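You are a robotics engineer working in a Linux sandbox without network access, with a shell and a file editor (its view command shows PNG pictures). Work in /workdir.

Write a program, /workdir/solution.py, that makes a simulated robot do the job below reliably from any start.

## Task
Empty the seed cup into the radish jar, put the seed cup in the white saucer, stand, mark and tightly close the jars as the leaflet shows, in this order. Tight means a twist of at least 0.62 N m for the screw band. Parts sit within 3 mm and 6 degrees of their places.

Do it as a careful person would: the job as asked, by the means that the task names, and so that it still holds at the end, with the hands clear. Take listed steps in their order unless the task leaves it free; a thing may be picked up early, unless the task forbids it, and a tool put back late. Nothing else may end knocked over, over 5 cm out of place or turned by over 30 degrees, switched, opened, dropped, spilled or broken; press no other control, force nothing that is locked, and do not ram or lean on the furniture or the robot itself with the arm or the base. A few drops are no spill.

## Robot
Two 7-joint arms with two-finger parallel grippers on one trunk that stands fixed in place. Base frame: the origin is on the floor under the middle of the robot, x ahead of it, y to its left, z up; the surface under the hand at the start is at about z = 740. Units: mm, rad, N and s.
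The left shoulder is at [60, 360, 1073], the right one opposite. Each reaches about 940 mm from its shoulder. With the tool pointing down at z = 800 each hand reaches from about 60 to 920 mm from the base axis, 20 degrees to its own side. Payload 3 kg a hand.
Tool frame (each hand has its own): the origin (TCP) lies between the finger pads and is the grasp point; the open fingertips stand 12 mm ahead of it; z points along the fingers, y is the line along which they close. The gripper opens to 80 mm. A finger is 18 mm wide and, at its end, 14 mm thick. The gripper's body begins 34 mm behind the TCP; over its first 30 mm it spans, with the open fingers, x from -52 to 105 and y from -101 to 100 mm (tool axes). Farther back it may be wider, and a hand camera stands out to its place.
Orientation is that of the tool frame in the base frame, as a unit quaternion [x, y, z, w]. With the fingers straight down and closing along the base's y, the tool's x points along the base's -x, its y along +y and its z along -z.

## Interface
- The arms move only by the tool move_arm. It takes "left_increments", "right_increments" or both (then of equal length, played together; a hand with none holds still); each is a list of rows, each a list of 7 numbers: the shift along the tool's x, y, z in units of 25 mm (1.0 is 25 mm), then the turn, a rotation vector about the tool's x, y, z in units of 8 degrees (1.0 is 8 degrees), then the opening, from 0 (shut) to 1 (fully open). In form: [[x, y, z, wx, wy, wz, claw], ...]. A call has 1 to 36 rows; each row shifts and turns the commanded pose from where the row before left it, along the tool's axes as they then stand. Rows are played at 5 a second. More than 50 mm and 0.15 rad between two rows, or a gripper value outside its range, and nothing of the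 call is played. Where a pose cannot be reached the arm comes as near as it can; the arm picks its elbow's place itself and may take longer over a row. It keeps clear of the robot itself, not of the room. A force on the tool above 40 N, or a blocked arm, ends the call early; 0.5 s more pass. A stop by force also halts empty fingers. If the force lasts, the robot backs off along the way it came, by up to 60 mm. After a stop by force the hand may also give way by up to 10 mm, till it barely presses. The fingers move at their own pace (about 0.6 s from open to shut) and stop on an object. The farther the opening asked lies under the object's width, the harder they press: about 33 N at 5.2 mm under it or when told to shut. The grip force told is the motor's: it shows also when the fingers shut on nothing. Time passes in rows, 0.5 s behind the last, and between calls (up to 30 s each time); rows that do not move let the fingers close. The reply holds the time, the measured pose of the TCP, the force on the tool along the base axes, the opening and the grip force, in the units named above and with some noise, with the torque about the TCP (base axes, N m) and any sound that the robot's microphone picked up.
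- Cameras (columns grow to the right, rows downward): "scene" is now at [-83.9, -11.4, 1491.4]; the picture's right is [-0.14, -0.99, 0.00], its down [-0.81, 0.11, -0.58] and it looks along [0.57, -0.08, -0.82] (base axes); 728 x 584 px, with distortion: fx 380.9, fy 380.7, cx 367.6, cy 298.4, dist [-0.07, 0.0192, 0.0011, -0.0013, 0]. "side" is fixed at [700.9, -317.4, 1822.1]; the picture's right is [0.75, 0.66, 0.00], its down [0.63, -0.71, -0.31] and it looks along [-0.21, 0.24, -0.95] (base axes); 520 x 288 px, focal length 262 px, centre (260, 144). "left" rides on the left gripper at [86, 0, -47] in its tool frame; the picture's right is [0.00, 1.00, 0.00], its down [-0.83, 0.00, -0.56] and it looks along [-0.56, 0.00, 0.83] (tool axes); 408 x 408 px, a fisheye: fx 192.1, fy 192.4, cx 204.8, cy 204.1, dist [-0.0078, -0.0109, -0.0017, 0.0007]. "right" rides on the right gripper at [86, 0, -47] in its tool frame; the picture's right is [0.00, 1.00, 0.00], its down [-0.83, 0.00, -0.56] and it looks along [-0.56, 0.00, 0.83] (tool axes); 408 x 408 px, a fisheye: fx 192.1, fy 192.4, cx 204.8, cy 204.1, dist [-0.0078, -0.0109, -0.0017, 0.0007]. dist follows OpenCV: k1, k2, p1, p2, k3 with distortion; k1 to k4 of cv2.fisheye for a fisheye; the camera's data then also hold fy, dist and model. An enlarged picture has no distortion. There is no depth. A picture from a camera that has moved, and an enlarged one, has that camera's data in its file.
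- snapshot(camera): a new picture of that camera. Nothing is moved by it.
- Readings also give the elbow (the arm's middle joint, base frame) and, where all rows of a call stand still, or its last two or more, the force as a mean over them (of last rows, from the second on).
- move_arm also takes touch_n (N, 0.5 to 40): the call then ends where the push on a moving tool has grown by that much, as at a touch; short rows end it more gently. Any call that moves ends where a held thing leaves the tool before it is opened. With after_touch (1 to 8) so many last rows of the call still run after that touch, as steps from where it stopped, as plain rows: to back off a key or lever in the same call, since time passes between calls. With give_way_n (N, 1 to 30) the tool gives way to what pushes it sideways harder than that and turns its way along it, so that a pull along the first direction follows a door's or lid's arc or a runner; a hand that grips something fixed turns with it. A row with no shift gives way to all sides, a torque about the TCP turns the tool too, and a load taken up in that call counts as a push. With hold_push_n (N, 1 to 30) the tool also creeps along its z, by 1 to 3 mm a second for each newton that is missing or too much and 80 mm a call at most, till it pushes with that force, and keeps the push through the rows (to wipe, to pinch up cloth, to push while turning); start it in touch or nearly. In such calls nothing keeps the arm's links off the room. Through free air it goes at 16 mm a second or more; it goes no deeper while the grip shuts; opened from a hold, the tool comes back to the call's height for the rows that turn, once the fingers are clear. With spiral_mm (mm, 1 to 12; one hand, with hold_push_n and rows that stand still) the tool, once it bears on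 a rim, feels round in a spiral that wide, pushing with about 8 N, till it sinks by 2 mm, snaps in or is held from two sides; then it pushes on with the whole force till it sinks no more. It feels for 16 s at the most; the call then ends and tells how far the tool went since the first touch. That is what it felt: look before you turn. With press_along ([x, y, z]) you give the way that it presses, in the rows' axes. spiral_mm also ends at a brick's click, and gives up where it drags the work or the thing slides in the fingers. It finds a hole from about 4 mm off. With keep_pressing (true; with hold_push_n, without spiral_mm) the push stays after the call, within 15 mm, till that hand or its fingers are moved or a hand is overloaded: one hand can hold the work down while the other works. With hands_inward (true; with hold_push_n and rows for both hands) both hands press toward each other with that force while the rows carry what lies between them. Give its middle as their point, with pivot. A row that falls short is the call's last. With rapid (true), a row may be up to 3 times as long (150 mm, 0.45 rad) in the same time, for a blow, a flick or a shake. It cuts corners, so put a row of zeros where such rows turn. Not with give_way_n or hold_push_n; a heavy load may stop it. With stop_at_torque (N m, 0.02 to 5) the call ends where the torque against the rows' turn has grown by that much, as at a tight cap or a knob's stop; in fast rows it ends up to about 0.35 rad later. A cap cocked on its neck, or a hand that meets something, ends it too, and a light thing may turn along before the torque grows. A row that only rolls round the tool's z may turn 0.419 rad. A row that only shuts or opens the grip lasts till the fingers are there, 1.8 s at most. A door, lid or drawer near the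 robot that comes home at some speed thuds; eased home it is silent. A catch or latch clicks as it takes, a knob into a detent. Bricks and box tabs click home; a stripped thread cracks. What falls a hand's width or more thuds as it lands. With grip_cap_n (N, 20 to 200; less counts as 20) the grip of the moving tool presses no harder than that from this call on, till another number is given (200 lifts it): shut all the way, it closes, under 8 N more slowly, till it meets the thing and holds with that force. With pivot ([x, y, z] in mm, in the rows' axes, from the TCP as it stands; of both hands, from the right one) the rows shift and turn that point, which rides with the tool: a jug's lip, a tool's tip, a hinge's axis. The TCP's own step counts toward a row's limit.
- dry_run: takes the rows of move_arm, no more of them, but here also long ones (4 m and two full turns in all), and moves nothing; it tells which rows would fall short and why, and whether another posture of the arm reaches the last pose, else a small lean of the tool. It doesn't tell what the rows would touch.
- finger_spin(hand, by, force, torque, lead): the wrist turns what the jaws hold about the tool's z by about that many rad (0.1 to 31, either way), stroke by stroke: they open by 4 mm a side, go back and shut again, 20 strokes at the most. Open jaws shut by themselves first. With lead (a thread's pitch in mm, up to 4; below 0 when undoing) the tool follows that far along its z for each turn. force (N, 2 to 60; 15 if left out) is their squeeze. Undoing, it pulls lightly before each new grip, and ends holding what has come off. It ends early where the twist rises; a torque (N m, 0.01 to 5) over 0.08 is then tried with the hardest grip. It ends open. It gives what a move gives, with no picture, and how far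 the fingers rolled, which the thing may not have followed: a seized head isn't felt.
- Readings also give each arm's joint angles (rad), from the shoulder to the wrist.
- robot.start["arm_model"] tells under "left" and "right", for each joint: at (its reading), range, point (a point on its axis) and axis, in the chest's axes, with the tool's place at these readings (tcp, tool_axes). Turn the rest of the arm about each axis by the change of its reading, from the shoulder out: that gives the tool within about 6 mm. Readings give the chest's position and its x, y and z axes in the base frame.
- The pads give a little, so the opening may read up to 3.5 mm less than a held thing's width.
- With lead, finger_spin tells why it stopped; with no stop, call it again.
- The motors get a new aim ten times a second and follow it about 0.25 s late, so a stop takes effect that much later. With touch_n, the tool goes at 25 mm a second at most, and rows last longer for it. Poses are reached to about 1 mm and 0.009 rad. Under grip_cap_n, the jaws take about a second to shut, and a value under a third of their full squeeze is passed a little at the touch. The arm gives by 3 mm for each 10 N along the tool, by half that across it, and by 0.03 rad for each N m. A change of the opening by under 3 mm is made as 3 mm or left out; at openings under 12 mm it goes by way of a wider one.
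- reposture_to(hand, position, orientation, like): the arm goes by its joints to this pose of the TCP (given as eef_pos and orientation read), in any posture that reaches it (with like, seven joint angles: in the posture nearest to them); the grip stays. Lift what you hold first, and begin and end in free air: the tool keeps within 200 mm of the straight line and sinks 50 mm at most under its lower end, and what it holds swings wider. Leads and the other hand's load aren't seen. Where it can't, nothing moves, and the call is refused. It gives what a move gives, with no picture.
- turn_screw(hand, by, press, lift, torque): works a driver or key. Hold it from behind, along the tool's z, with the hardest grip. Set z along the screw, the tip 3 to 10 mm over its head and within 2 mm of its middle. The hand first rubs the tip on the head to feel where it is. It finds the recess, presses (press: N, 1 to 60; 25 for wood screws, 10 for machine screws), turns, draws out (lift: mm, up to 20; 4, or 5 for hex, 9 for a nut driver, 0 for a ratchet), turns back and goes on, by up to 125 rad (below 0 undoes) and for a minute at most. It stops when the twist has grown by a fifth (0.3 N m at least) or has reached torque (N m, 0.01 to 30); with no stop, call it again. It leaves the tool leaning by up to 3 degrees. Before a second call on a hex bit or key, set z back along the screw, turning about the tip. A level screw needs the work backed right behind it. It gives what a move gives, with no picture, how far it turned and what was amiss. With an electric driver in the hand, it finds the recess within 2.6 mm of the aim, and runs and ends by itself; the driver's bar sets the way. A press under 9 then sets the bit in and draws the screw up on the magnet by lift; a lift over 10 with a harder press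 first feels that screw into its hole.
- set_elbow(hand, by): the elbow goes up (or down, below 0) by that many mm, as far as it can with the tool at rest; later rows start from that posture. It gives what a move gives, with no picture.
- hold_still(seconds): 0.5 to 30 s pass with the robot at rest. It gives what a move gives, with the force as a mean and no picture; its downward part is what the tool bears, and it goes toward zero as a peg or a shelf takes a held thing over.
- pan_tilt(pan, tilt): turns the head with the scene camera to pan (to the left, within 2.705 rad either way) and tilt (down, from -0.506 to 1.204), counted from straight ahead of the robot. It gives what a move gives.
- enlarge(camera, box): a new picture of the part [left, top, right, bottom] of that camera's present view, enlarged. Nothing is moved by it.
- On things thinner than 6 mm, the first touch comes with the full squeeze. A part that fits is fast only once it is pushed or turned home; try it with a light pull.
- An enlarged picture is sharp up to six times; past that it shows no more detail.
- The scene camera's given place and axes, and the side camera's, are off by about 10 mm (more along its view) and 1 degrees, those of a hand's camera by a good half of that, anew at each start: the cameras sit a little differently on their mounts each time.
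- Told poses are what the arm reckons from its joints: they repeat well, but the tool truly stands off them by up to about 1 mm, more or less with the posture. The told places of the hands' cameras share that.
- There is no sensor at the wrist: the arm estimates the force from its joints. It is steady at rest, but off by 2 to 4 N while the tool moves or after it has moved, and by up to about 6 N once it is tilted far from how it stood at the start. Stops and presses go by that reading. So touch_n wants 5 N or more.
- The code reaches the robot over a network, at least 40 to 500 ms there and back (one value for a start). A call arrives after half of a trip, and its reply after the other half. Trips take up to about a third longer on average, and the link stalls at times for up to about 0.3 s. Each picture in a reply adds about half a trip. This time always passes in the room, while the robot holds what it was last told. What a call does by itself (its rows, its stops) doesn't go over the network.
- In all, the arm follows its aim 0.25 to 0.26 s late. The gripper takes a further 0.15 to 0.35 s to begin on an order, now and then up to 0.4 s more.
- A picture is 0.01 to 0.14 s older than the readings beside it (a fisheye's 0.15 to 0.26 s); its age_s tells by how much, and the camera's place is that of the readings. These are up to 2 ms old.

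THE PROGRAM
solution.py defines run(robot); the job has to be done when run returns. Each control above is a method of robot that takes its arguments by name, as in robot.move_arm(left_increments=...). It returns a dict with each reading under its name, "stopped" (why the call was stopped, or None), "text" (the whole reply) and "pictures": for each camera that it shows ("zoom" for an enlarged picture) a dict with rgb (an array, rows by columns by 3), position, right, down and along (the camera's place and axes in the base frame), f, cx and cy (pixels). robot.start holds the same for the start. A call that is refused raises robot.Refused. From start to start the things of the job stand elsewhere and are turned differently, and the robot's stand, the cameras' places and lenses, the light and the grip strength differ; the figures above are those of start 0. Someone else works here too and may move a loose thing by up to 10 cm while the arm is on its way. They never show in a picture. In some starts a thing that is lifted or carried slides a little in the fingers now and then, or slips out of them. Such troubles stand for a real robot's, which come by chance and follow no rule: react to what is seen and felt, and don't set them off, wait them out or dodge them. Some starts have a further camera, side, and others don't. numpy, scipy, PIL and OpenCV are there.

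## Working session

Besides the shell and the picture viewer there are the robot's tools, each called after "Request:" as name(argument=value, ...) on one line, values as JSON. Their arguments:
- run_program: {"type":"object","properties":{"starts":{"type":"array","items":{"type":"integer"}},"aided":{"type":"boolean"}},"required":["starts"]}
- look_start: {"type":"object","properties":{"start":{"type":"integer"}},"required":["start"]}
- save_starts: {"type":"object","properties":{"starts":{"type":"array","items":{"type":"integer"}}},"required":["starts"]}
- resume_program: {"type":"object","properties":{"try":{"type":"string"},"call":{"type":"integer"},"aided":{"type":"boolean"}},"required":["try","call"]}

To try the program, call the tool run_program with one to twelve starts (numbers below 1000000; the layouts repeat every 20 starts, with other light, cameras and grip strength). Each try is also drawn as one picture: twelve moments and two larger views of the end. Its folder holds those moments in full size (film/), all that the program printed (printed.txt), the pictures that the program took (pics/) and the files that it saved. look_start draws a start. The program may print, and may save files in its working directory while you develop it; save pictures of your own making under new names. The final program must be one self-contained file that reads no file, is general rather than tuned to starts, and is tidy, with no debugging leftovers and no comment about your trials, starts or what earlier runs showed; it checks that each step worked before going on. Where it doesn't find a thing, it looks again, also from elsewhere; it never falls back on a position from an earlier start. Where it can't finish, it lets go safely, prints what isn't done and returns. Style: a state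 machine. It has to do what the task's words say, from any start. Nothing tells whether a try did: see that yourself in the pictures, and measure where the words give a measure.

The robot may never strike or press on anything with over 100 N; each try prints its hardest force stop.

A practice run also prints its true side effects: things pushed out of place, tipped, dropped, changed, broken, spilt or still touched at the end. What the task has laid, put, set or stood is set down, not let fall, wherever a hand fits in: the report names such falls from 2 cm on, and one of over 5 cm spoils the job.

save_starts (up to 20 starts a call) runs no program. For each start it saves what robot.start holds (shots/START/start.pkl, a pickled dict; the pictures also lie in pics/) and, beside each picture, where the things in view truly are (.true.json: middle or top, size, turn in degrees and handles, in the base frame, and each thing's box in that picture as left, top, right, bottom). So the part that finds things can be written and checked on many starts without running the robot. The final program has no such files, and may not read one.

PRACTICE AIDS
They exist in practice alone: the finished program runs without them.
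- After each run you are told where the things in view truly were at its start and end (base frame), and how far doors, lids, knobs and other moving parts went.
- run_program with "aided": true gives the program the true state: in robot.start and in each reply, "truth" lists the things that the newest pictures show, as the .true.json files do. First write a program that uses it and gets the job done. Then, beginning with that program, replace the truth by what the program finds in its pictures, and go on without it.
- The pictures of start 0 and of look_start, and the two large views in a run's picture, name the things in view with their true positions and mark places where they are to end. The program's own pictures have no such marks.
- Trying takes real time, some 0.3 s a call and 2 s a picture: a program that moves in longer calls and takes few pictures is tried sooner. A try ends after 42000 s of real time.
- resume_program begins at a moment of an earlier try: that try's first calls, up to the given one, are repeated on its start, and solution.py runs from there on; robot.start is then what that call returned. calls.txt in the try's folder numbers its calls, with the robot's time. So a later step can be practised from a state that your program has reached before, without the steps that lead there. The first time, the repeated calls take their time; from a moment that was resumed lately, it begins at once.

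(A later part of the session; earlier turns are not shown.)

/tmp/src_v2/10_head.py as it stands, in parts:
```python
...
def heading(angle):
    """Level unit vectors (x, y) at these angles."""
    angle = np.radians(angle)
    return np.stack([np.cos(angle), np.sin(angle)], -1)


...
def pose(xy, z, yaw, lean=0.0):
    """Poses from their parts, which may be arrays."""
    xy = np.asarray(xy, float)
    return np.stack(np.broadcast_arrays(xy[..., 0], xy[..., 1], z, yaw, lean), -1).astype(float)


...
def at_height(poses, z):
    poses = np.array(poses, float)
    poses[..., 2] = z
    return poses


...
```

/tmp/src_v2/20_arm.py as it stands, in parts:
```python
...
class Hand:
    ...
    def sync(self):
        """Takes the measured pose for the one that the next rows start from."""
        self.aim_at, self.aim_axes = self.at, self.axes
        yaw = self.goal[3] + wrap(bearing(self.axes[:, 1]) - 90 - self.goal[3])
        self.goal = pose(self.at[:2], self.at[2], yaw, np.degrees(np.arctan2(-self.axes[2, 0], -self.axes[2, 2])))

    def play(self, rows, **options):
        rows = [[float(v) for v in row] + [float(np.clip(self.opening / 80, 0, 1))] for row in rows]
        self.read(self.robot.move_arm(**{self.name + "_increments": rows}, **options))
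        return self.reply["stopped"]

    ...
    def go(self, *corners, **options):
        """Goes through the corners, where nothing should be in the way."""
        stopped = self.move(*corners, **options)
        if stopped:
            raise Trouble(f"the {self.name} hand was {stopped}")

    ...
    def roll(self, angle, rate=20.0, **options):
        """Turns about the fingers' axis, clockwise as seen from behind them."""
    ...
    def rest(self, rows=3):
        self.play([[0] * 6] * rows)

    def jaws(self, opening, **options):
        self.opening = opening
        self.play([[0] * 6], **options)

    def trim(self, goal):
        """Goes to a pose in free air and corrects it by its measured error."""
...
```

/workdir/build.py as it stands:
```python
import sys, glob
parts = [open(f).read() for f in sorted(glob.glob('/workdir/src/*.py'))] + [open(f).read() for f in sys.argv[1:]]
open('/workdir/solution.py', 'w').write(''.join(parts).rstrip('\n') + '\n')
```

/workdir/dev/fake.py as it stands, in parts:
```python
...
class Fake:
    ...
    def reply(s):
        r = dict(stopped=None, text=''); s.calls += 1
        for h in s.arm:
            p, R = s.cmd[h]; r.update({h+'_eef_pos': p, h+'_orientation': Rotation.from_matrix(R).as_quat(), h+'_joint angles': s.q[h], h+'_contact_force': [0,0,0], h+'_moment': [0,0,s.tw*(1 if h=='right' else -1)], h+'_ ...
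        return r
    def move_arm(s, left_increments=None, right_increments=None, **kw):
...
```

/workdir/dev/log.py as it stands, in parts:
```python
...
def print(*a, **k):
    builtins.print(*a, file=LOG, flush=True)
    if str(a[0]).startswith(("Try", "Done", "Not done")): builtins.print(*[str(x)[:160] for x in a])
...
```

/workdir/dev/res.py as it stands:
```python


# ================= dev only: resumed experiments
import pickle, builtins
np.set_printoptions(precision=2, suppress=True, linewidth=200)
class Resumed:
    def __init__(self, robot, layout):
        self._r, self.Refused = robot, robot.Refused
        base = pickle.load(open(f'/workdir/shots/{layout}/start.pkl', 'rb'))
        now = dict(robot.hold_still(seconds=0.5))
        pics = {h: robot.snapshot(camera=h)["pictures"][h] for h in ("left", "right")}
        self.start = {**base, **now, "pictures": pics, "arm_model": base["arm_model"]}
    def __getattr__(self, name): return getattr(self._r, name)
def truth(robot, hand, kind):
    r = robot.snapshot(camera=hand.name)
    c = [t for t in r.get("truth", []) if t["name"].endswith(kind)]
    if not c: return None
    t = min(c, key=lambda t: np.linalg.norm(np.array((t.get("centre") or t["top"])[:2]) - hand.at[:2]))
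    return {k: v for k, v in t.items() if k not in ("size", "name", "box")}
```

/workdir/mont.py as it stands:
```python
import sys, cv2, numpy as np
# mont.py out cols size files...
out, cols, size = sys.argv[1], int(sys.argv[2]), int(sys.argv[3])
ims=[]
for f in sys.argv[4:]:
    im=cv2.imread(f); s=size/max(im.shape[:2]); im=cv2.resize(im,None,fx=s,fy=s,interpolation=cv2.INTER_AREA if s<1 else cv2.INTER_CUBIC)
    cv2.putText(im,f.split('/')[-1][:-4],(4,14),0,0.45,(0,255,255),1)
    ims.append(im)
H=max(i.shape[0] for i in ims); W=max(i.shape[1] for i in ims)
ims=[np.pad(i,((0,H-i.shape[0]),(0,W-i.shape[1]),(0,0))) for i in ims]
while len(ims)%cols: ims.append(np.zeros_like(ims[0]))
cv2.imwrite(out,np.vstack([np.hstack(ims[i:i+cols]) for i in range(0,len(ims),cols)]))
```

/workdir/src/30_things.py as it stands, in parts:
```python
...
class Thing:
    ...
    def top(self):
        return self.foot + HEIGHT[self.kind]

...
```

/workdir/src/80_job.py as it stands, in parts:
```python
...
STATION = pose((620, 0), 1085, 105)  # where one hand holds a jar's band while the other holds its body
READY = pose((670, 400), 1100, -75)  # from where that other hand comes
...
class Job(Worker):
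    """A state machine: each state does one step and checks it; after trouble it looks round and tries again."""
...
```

View /workdir/pics/m.png

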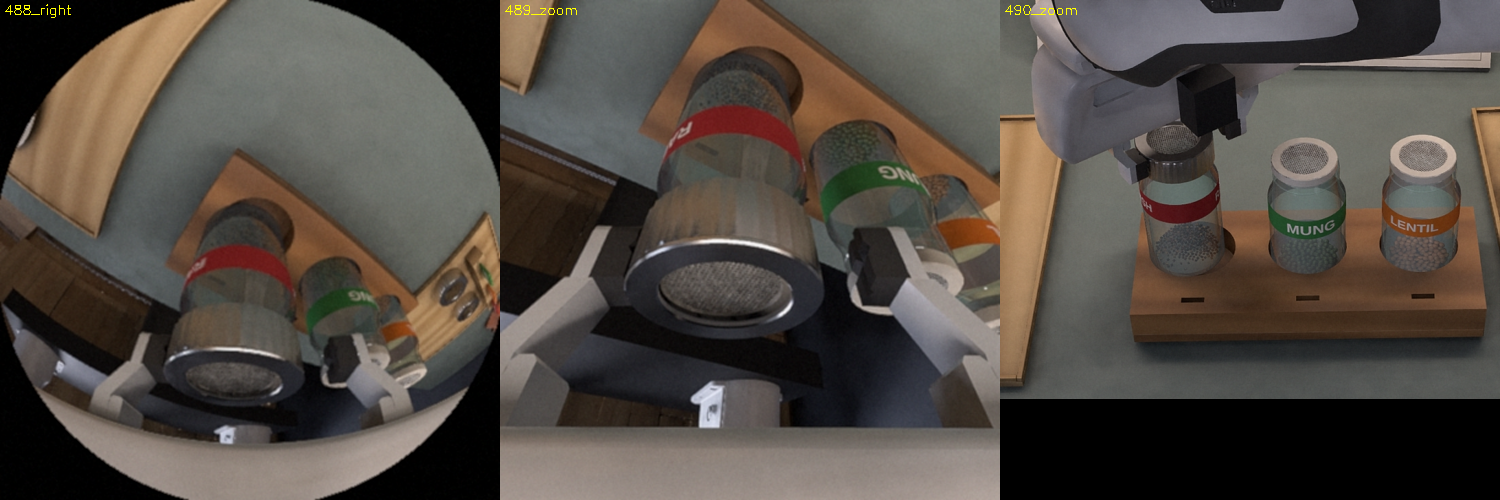

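```bash
cd /workdir; cat > dev/e4.py <<'E'

def run(robot):
    last = [robot.start]
    def show(tag):
        r = robot.enlarge(camera="right", box=[100, 240, 310, 380])
        out = [f"{t['name'][-4:]} {t['centre']} t{t.get('tilt')}" for t in r["truth"] if t["name"].endswith(("band", "sh jar")) and t["centre"][1] > -30]
        s = last[0]
        print(tag, s["right_eef_pos"], "F", s["right_contact_force"], "M", s["right_moment"], "gap", s["right_finger_gap"], s["right_finger_force"], *out, s["stopped"], flush=True)
    def rows(*rs, **kw):
        last[0] = robot.move_arm(right_increments=[list(map(float, r)) for r in rs], **kw)
    show("start")
    rows([0, 0, 0, 0, 0, 0, 69 / 80]); show("open")
    rows([0, 0, 0, 0, 0, 0, 69 / 80], [0, 0, 0, 0, 0, 0, 69 / 80]); show("rest")
    rows([0, 0, -0.4, 0, 0, 0, 69 / 80]); show("up10")
    rows([0, 0, -0.4, 0, 0, 0, 69 / 80]); show("up20")
E
python3 build.py dev/res.py dev/e4.py
```

```text
(no output)
```

Request:
resume_program(try="020_start53", call=430, aided=true)

```text
start 53: the program ran to its end; ended at 862 s after 9 calls; force stops 0; side effects: seed band is still touched; picture: runs/022_start53/film.png
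truly, at the start (base frame, mm): seed cup middle [674.0, 258.0, 763.0], turned -2.0 degrees; radish jar middle [718.0, 181.0, 792.0], turned -42.0 degrees; cup saucer top [681.0, 377.0, 750.0], turned -104.0 degrees; wooden jar stand middle [776.0, 0.0, 757.0], turned 153.0 degrees; radish marker middle [853.0, -363.0, 770.0], turned -87.0 degrees; sprouting screen middle [615.0, -184.0, 752.0], turned -7.0 degrees; mung jar middle [801.0, 367.0, 798.0], turned -38.0 degrees; mung marker middle [846.0, -203.0, 770.0], turned -87.0 degrees; sprouting screen middle [623.0, -276.0, 752.0], turned -28.0 degrees; lentil jar middle [815.0, 257.0, 798.0], turned -90.0 degrees; lentil marker middle [850.0, -283.0, 770.0], turned -87.0 degrees; sprouting screen middle [632.0, -388.0, 752.0], turned -120.0 degrees; screw band middle [789.0, -191.0, 756.0], turned -128.0 degrees; screw band middle [798.0, -297.0, 756.0], turned -176.0 degrees; screw band middle [749.0, -376.0, 756.0], turned 93.0 degrees
truly, at the end (base frame, mm): seed cup middle [680.0, 378.0, 767.0], turned 59.0 degrees; radish jar middle [696.0, 83.0, 820.0], turned -57.0 degrees; cup saucer top [681.0, 377.0, 750.0], turned -104.0 degrees; wooden jar stand middle [686.0, 0.0, 757.0], turned -90.0 degrees; radish marker middle [853.0, -363.0, 770.0], turned -87.0 degrees; sprouting screen middle [699.0, -86.0, 857.0], turned -52.0 degrees; mung jar middle [699.0, -1.0, 804.0], turned -83.0 degrees; mung marker middle [846.0, -203.0, 770.0], turned -87.0 degrees; sprouting screen middle [698.0, 0.0, 857.0], turned 18.0 degrees; lentil jar middle [699.0, -86.0, 804.0], turned -105.0 degrees; lentil marker middle [850.0, -283.0, 770.0], turned -87.0 degrees; sprouting screen middle [694.0, 81.0, 873.0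], turned -58.0 degrees; screw band middle [789.0, -191.0, 756.0], turned -128.0 degrees; screw band middle [798.0, -297.0, 756.0], turned -176.0 degrees; screw band middle [695.0, 81.0, 872.0], turned 41.0 degrees; jar board middle [745.0, 345.0, 745.0], turned -90.0 degrees
start [699.2, 86.6, 859.5] F [-1.5, -0.8, 7.8] M [-0.11, -0.03, 0.14] gap 55.0 32.1  jar [699.0, 87.0, 805.0] t1 band [699.0, 87.0, 857.0] t1 None
open [699.4, 86.5, 859.3] F [-0.6, -0.1, 0.3] M [0.01, -0.19, 0.18] gap 68.8 0.0  jar [697.0, 83.0, 806.0] t3 band [695.0, 81.0, 858.0] t3 None
rest [699.4, 86.6, 859.3] F [-0.7, -0.1, 0.4] M [0.03, -0.17, 0.17] gap 68.8 0.1  jar [697.0, 83.0, 806.0] t3 band [695.0, 81.0, 858.0] t3 None
up10 [698.8, 87.2, 864.2] F [1.5, -2.0, -1.8] M [0.23, -0.29, 0.09] gap 68.8 0.1  jar [697.0, 84.0, 810.0] t3 band [695.0, 82.0, 862.0] t3 None
up20 [698.3, 86.7, 874.2] F [0.0, -1.7, -1.1] M [0.2, -0.29, -0.04] gap 68.8 0.1  jar [696.0, 83.0, 820.0] t3 band [695.0, 81.0, 872.0] t3 None
```

```bash
cd /workdir
python3 mont.py pics/m.png 2 700 $(ls runs/022_start53/pics/*.png | sed -n '1p;2p;4p;5p')
```

```text
(no output)
```

View /workdir/pics/m.png

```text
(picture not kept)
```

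```bash
cd /workdir; cat > dev/e4.py <<'E'

def run(robot):
    last = [robot.start]
    def show(tag):
        r = robot.enlarge(camera="right", box=[100, 240, 310, 380])
        out = [f"{t['name'][-4:]} {t['centre']} t{t.get('tilt')} y{t.get('yaw')}" for t in r["truth"] if t["name"].endswith(("band", "sh jar")) and t["centre"][1] > -30]
        s = last[0]
        print(tag, s["right_eef_pos"], "F", s["right_contact_force"], "M", s["right_moment"], "gap", s["right_finger_gap"], s["right_finger_force"], *out, (s["stopped"] or "")[:30], flush=True)
    def rows(*rs, **kw):
        last[0] = robot.move_arm(right_increments=[list(map(float, r)) for r in rs], **kw)
    o = 69 / 80
    rows([0, 0, 0, 0, 0, 0, o]); show("open")
    rows([0, 0, -0.16, 0, 0, 0, o]); show("relax")
    rows(*[[0, 0, 0, 0, 0, -0.5, o]] * 4); show("roll-16")
    rows(*[[0, 0, 0, 0, 0, 0.5, o]] * 4); show("roll+16")
    rows([0, 0, 0, 0, 0, 0, 1]); show("open80")
    rows([0, 0, 0, 0, 0, 0, o]); show("open69")
    for k in range(3):
        rows(*[[0, 0, 0.06, 0, 0, 0, o]] * 3, touch_n=20); show("down")
E
python3 build.py dev/res.py dev/e4.py
```

```text
(no output)
```

Request:
resume_program(try="020_start53", call=430, aided=true)

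```text
start 53: the program ran to its end; ended at 872 s after 18 calls; force stops 0; side effects: seed band is still touched; picture: runs/023_start53/film.png
truly, at the start (base frame, mm): seed cup middle [674.0, 258.0, 763.0], turned -2.0 degrees; radish jar middle [718.0, 181.0, 792.0], turned -42.0 degrees; cup saucer top [681.0, 377.0, 750.0], turned -104.0 degrees; wooden jar stand middle [776.0, 0.0, 757.0], turned 153.0 degrees; radish marker middle [853.0, -363.0, 770.0], turned -87.0 degrees; sprouting screen middle [615.0, -184.0, 752.0], turned -7.0 degrees; mung jar middle [801.0, 367.0, 798.0], turned -38.0 degrees; mung marker middle [846.0, -203.0, 770.0], turned -87.0 degrees; sprouting screen middle [623.0, -276.0, 752.0], turned -28.0 degrees; lentil jar middle [815.0, 257.0, 798.0], turned -90.0 degrees; lentil marker middle [850.0, -283.0, 770.0], turned -87.0 degrees; sprouting screen middle [632.0, -388.0, 752.0], turned -120.0 degrees; screw band middle [789.0, -191.0, 756.0], turned -128.0 degrees; screw band middle [798.0, -297.0, 756.0], turned -176.0 degrees; screw band middle [749.0, -376.0, 756.0], turned 93.0 degrees
truly, at the end (base frame, mm): seed cup middle [680.0, 378.0, 767.0], turned 59.0 degrees; radish jar middle [697.0, 84.0, 806.0], turned -60.0 degrees; cup saucer top [681.0, 377.0, 750.0], turned -104.0 degrees; wooden jar stand middle [686.0, 0.0, 757.0], turned -90.0 degrees; radish marker middle [853.0, -363.0, 770.0], turned -87.0 degrees; sprouting screen middle [699.0, -86.0, 857.0], turned -52.0 degrees; mung jar middle [699.0, -1.0, 804.0], turned -83.0 degrees; mung marker middle [846.0, -203.0, 770.0], turned -87.0 degrees; sprouting screen middle [698.0, 1.0, 857.0], turned 18.0 degrees; lentil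 jar middle [699.0, -86.0, 804.0], turned -105.0 degrees; lentil marker middle [850.0, -283.0, 770.0], turned -87.0 degrees; sprouting screen middle [695.0, 81.0, 858.0], turned -61.0 degrees; screw band middle [789.0, -191.0, 756.0], turned -128.0 degrees; screw band middle [798.0, -297.0, 756.0], turned -176.0 degrees; screw band middle [695.0, 82.0, 858.0], turned 41.0 degrees; jar board middle [745.0, 345.0, 745.0], turned -90.0 degrees
open [699.4, 86.5, 859.3] F [-0.9, -0.6, 0.6] M [0.11, -0.21, 0.14] gap 68.8 0.0  jar [697.0, 83.0, 806.0] t3 y-57.0 band [695.0, 81.0, 858.0] t3 y41.0 
relax [699.0, 86.5, 859.3] F [0.5, -1.1, 3.1] M [0.0, -0.15, 0.13] gap 68.8 0.0  jar [697.0, 83.0, 806.0] t3 y-57.0 band [695.0, 81.0, 858.0] t3 y41.0 
roll-16 [698.5, 87.6, 859.2] F [0.0, -1.5, 5.0] M [0.0, -0.26, 0.15] gap 69.0 0.0  jar [697.0, 84.0, 806.0] t4 y-54.0 band [696.0, 81.0, 858.0] t4 y57.0 
roll+16 [698.2, 86.6, 859.4] F [0.5, -1.8, 2.3] M [0.08, -0.27, -0.03] gap 69.0 0.0  jar [697.0, 83.0, 806.0] t3 y-59.0 band [694.0, 81.0, 858.0] t3 y42.0 
open80 [698.4, 86.5, 858.6] F [-0.4, -1.0, 1.8] M [0.08, -0.22, 0.03] gap 80.0 0.1  jar [695.0, 82.0, 807.0] t7 y-59.0 band [691.0, 77.0, 859.0] t7 y41.0 
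open69 [698.7, 86.5, 859.4] F [-0.9, -0.7, 1.7] M [0.08, -0.16, -0.01] gap 68.8 0.1  jar [697.0, 84.0, 806.0] t3 y-60.0 band [695.0, 81.0, 858.0] t3 y41.0 
down [698.6, 86.7, 859.3] F [-0.3, -0.7, 8.5] M [-0.13, 0.06, 0.01] gap 68.8 0.1  jar [697.0, 84.0, 806.0] t3 y-60.0 band [695.0, 82.0, 858.0] t3 y41.0 
down [699.1, 86.8, 859.1] F [-1.7, -0.9, 16.1] M [-0.42, 0.15, 0.1] gap 69.0 0.6  jar [697.0, 84.0, 806.0] t3 y-60.0 band [695.0, 82.0, 858.0] t3 y41.0 
down [699.2, 87.0, 859.0] F [-2.3, -1.3, 22.1] M [-0.56, 0.3, 0.11] gap 69.1 0.9  jar [697.0, 84.0, 806.0] t3 y-60.0 band [695.0, 82.0, 858.0] t3 y41.0
```

```bash
cd /workdir; cat > dev/e4.py <<'E'

def run(robot):
    last = [robot.start]
    def show(tag):
        r = robot.enlarge(camera="right", box=[100, 240, 310, 380])
        out = [f"{t['name'][-4:]} {t['centre']} t{t.get('tilt')} y{t.get('yaw')}" for t in r["truth"] if t["name"].endswith(("band", "sh jar")) and t["centre"][1] > -30]
        s = last[0]
        print(tag, s["right_eef_pos"], "F", s["right_contact_force"], "gap", s["right_finger_gap"], s["right_finger_force"], *out, (s["stopped"] or "")[:30], flush=True)
    def rows(*rs, **kw):
        last[0] = robot.move_arm(right_increments=[list(map(float, r)) for r in rs], **kw)
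    o = 69 / 80
    rows([0, 0, 0, 0, 0, 0, o]); show("open")
    for k in range(4):
        rows([0, 0, 0, 0, 0, 0, 0])
        rows(*[[0, 0, -0.01, 0, 0, -1.5, 0]] * 5)
        rows([0, 0, 0, 0, 0, 0, o]); show("undone 60")
    robot.enlarge(camera="right", box=[120, 270, 180, 330])
    robot.enlarge(camera="right", box=[240, 270, 300, 330])
E
python3 build.py dev/res.py dev/e4.py
```

```text
(no output)
```

Request:
resume_program(try="020_start53", call=430, aided=true)

```text
start 53: the program ran to its end; ended at 883 s after 20 calls; force stops 0; side effects: seed band is still touched; picture: runs/024_start53/film.png
truly, at the start (base frame, mm): seed cup middle [674.0, 258.0, 763.0], turned -2.0 degrees; radish jar middle [718.0, 181.0, 792.0], turned -42.0 degrees; cup saucer top [681.0, 377.0, 750.0], turned -104.0 degrees; wooden jar stand middle [776.0, 0.0, 757.0], turned 153.0 degrees; radish marker middle [853.0, -363.0, 770.0], turned -87.0 degrees; sprouting screen middle [615.0, -184.0, 752.0], turned -7.0 degrees; mung jar middle [801.0, 367.0, 798.0], turned -38.0 degrees; mung marker middle [846.0, -203.0, 770.0], turned -87.0 degrees; sprouting screen middle [623.0, -276.0, 752.0], turned -28.0 degrees; lentil jar middle [815.0, 257.0, 798.0], turned -90.0 degrees; lentil marker middle [850.0, -283.0, 770.0], turned -87.0 degrees; sprouting screen middle [632.0, -388.0, 752.0], turned -120.0 degrees; screw band middle [789.0, -191.0, 756.0], turned -128.0 degrees; screw band middle [798.0, -297.0, 756.0], turned -176.0 degrees; screw band middle [749.0, -376.0, 756.0], turned 93.0 degrees
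truly, at the end (base frame, mm): seed cup middle [680.0, 378.0, 767.0], turned 59.0 degrees; radish jar middle [699.0, 89.0, 806.0], turned -38.0 degrees; cup saucer top [681.0, 377.0, 750.0], turned -104.0 degrees; wooden jar stand middle [686.0, 0.0, 757.0], turned -90.0 degrees; radish marker middle [853.0, -363.0, 770.0], turned -87.0 degrees; sprouting screen middle [699.0, -86.0, 857.0], turned -52.0 degrees; mung jar middle [699.0, -1.0, 804.0], turned -83.0 degrees; mung marker middle [846.0, -203.0, 770.0], turned -87.0 degrees; sprouting screen middle [698.0, 1.0, 857.0], turned 17.0 degrees; lentil jar middle [699.0, -86.0, 804.0], turned -105.0 degrees; lentil marker middle [850.0, -283.0, 770.0], turned -87.0 degrees; sprouting screen middle [696.0, 94.0, 859.0], turned -39.0 degrees; screw band middle [789.0, -191.0, 756.0], turned -128.0 degrees; screw band middle [798.0, -297.0, 756.0], turned -176.0 degrees; screw band middle [697.0, 93.0, 861.0], turned -79.0 degrees; jar board middle [745.0, 345.0, 745.0], turned -90.0 degrees
open [699.4, 86.5, 859.3] F [-0.9, -0.6, 0.6] gap 68.8 0.0  jar [697.0, 83.0, 806.0] t3 y-57.0 band [695.0, 81.0, 858.0] t3 y41.0 
undone 60 [699.1, 87.2, 860.2] F [-1.3, -0.1, 0.6] gap 68.8 0.1  jar [701.0, 83.0, 806.0] t3 y-55.0 band [702.0, 81.0, 858.0] t3 y101.0 
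undone 60 [699.2, 86.8, 861.0] F [-1.1, -1.4, 0.3] gap 68.8 0.0  jar [703.0, 87.0, 806.0] t3 y-55.0 band [706.0, 86.0, 859.0] t3 y161.0 
undone 60 [698.8, 86.9, 861.7] F [-3.1, -2.5, 0.8] gap 68.8 0.1  jar [701.0, 89.0, 806.0] t4 y-51.0 band [703.0, 92.0, 860.0] t4 y-139.0 
undone 60 [698.9, 86.9, 862.0] F [-0.7, -3.3, 0.9] gap 68.8 0.1  jar [699.0, 89.0, 806.0] t4 y-38.0 band [697.0, 93.0, 861.0] t4 y-78.0
```

```bash
cd /workdir; python3 - <<'E'
import cv2,glob,numpy as np
f=sorted(glob.glob('runs/024_start53/pics/*.png'))[-2:]
im=np.hstack([cv2.resize(cv2.imread(x),(600,600)) for x in f]).astype(float)/255
cv2.imwrite('pics/m.png',(im**0.55*255).astype(np.uint8))
E
```

```text
(no output)
```

View /workdir/pics/m.png

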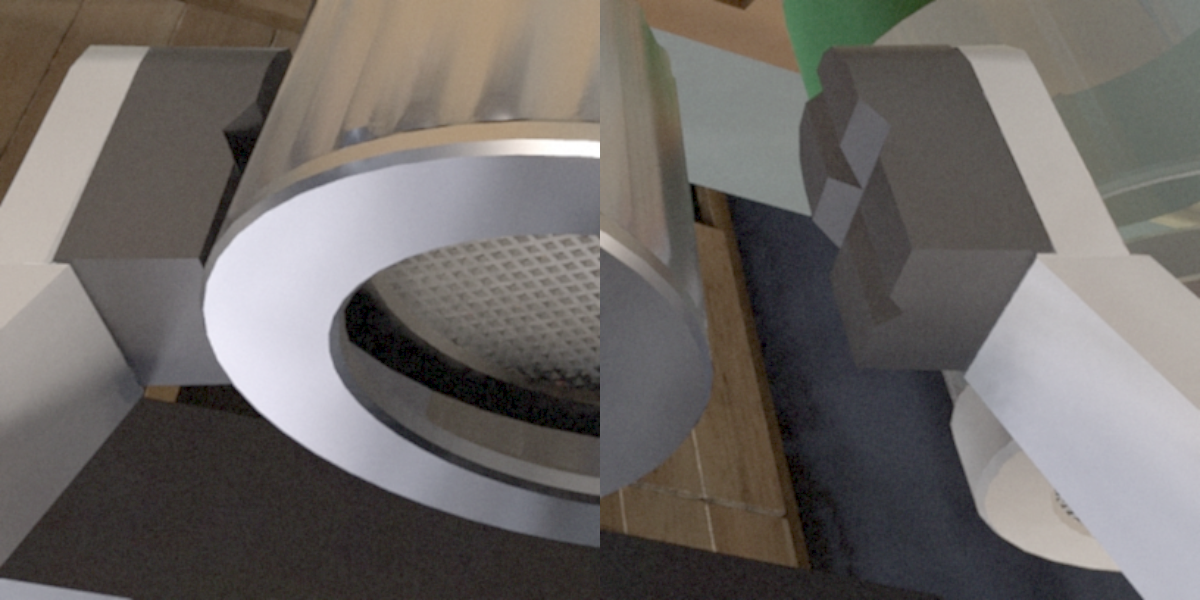

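```bash
cd /workdir; cat > dev/e4.py <<'E'

def run(robot):
    robot = Resumed(robot, 13)
    job = Job(robot); top, holder = job.right, job.left
    top.goal[3] = -35; top.sync(); top.opening = 0; holder.goal[3] = -60; holder.sync()
    def show(tag):
        r = robot.enlarge(camera="right", box=[100, 240, 310, 380])
        b = min([t for t in r["truth"] if t["name"].endswith("band")], key=lambda t: np.linalg.norm(np.array(t["centre"]) - top.at))
        print(tag, top.at, "F", top.force, "Mz", top.moment[2], "gap", top.gap, "band in hand", (np.array(b["centre"]) - top.at) @ top.axes, b.get("tilt"), (top.reply["stopped"] or "")[:40], flush=True)
        return abs(((np.array(b["centre"]) - top.at) @ top.axes)[1]) > 3.5
    top.jaws(69); show("open")
    top.play([[0, 0, 0.04, 0, 0, 0]] * 16); stuck = show("pushed")
    top.play([[0, 0, -0.16, 0, 0, 0]] * 5); top.sync(); show("relaxed")
    if not stuck: return
    top.jaws(0)
    top.go(at_height(top.goal, 1003), STATION, step=30, turn=7); top.trim(STATION); show("station")
    along = heading(STATION[3] + 180)
    hold = pose(STATION[:2] - 4 * along, STATION[2] - 86, STATION[3] - 180, 90)
    before = hold - [*(90 * along), 0, 0, 0]
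    holder.opening = 80
    holder.go(READY, before, step=48, turn=8.3); holder.go(hold, step=8); holder.jaws(0, grip_cap_n=200); holder.rest(); print(holder.gap)
    for tag, act in (("open69", lambda: top.jaws(69)), ("open80", lambda: top.jaws(80)), ("open62", lambda: top.jaws(62)), ("roll", lambda: top.roll(30, rate=3)), ("open72", lambda: top.jaws(72))):
        act(); top.rest(2); show(tag)
E
python3 build.py dev/res.py dev/e4.py
```

```text
(no output)
```

Request:
resume_program(try="020_start53", call=430, aided=true)

```text
start 53: the program ran to its end; ended at 910 s after 34 calls; force stops 0; side effects: radish jar is still touched; seed band is still touched; picture: runs/025_start53/film.png
truly, at the start (base frame, mm): seed cup middle [674.0, 258.0, 763.0], turned -2.0 degrees; radish jar middle [718.0, 181.0, 792.0], turned -42.0 degrees; cup saucer top [681.0, 377.0, 750.0], turned -104.0 degrees; wooden jar stand middle [776.0, 0.0, 757.0], turned 153.0 degrees; radish marker middle [853.0, -363.0, 770.0], turned -87.0 degrees; sprouting screen middle [615.0, -184.0, 752.0], turned -7.0 degrees; mung jar middle [801.0, 367.0, 798.0], turned -38.0 degrees; mung marker middle [846.0, -203.0, 770.0], turned -87.0 degrees; sprouting screen middle [623.0, -276.0, 752.0], turned -28.0 degrees; lentil jar middle [815.0, 257.0, 798.0], turned -90.0 degrees; lentil marker middle [850.0, -283.0, 770.0], turned -87.0 degrees; sprouting screen middle [632.0, -388.0, 752.0], turned -120.0 degrees; screw band middle [789.0, -191.0, 756.0], turned -128.0 degrees; screw band middle [798.0, -297.0, 756.0], turned -176.0 degrees; screw band middle [749.0, -376.0, 756.0], turned 93.0 degrees
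truly, at the end (base frame, mm): seed cup middle [680.0, 378.0, 767.0], turned 59.0 degrees; radish jar middle [623.0, 0.0, 1030.0], turned 82.0 degrees; cup saucer top [681.0, 377.0, 750.0], turned -104.0 degrees; wooden jar stand middle [686.0, 0.0, 757.0], turned -90.0 degrees; radish marker middle [853.0, -363.0, 770.0], turned -87.0 degrees; sprouting screen middle [699.0, -86.0, 857.0], turned -52.0 degrees; mung jar middle [699.0, -1.0, 804.0], turned -83.0 degrees; mung marker middle [846.0, -203.0, 770.0], turned -87.0 degrees; sprouting screen middle [698.0, 0.0, 857.0], turned 18.0 degrees; lentil jar middle [699.0, -86.0, 804.0], turned -105.0 degrees; lentil marker middle [850.0, -283.0, 770.0], turned -87.0 degrees; sprouting screen middle [624.0, -1.0, 1083.0], turned 81.0 degrees; screw band middle [789.0, -191.0, 756.0], turned -128.0 degrees; screw band middle [798.0, -297.0, 756.0], turned -176.0 degrees; screw band middle [625.0, -1.0, 1082.0], turned 152.0 degrees; band board middle [750.0, -288.0, 754.0], turned -87.0 degrees
open [699.4  86.6 859.3] F [-1.5 -0.4  0.6] Mz 0.1 gap 68.8 band in hand [ 0.37 -7.12  1.28] 3 
pushed [700.   88.2 859. ] F [-2.4 -2.8 31.2] Mz 0.08 gap 69.3 band in hand [ 0.29 -6.54  2.05] 2 
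relaxed [698.9  86.7 859.1] F [ 0.3 -2.3  3.8] Mz -0.01 gap 69.0 band in hand [-0.09 -6.91  1.11] 3 
station [ 620.    -0.1 1084.6] F [-0.8 -0.9  0. ] Mz 0.03 gap 55.0 band in hand [-0.1  -0.03  2.6 ] 1 
56.9
open69 [ 617.7    0.8 1084.4] F [-6.8 -2.7 -0.6] Mz 0.1 gap 68.1 band in hand [ 0.51 -6.4   2.39] 2 
open80 [ 614.7    1.  1083.6] F [-7.3 -3.1 -0.1] Mz 0.12 gap 78.3 band in hand [  0.08 -11.7    1.53] 2 
open62 [ 616.8    0.3 1084.4] F [-0.7 -2.8  2.3] Mz 0.09 gap 62.2 band in hand [ 0.16 -3.28  2.39] 1 
roll [ 618.7    0.5 1084.2] F [-4.3 -1.5  1.3] Mz 0.05 gap 61.8 band in hand [ 0.59 -3.58  2.19] 1 
open72 [ 617.8    1.4 1084.2] F [-8.2 -2.4  1.1] Mz -0.06 gap 70.6 band in hand [ 0.48 -7.59  2.15] 2
```

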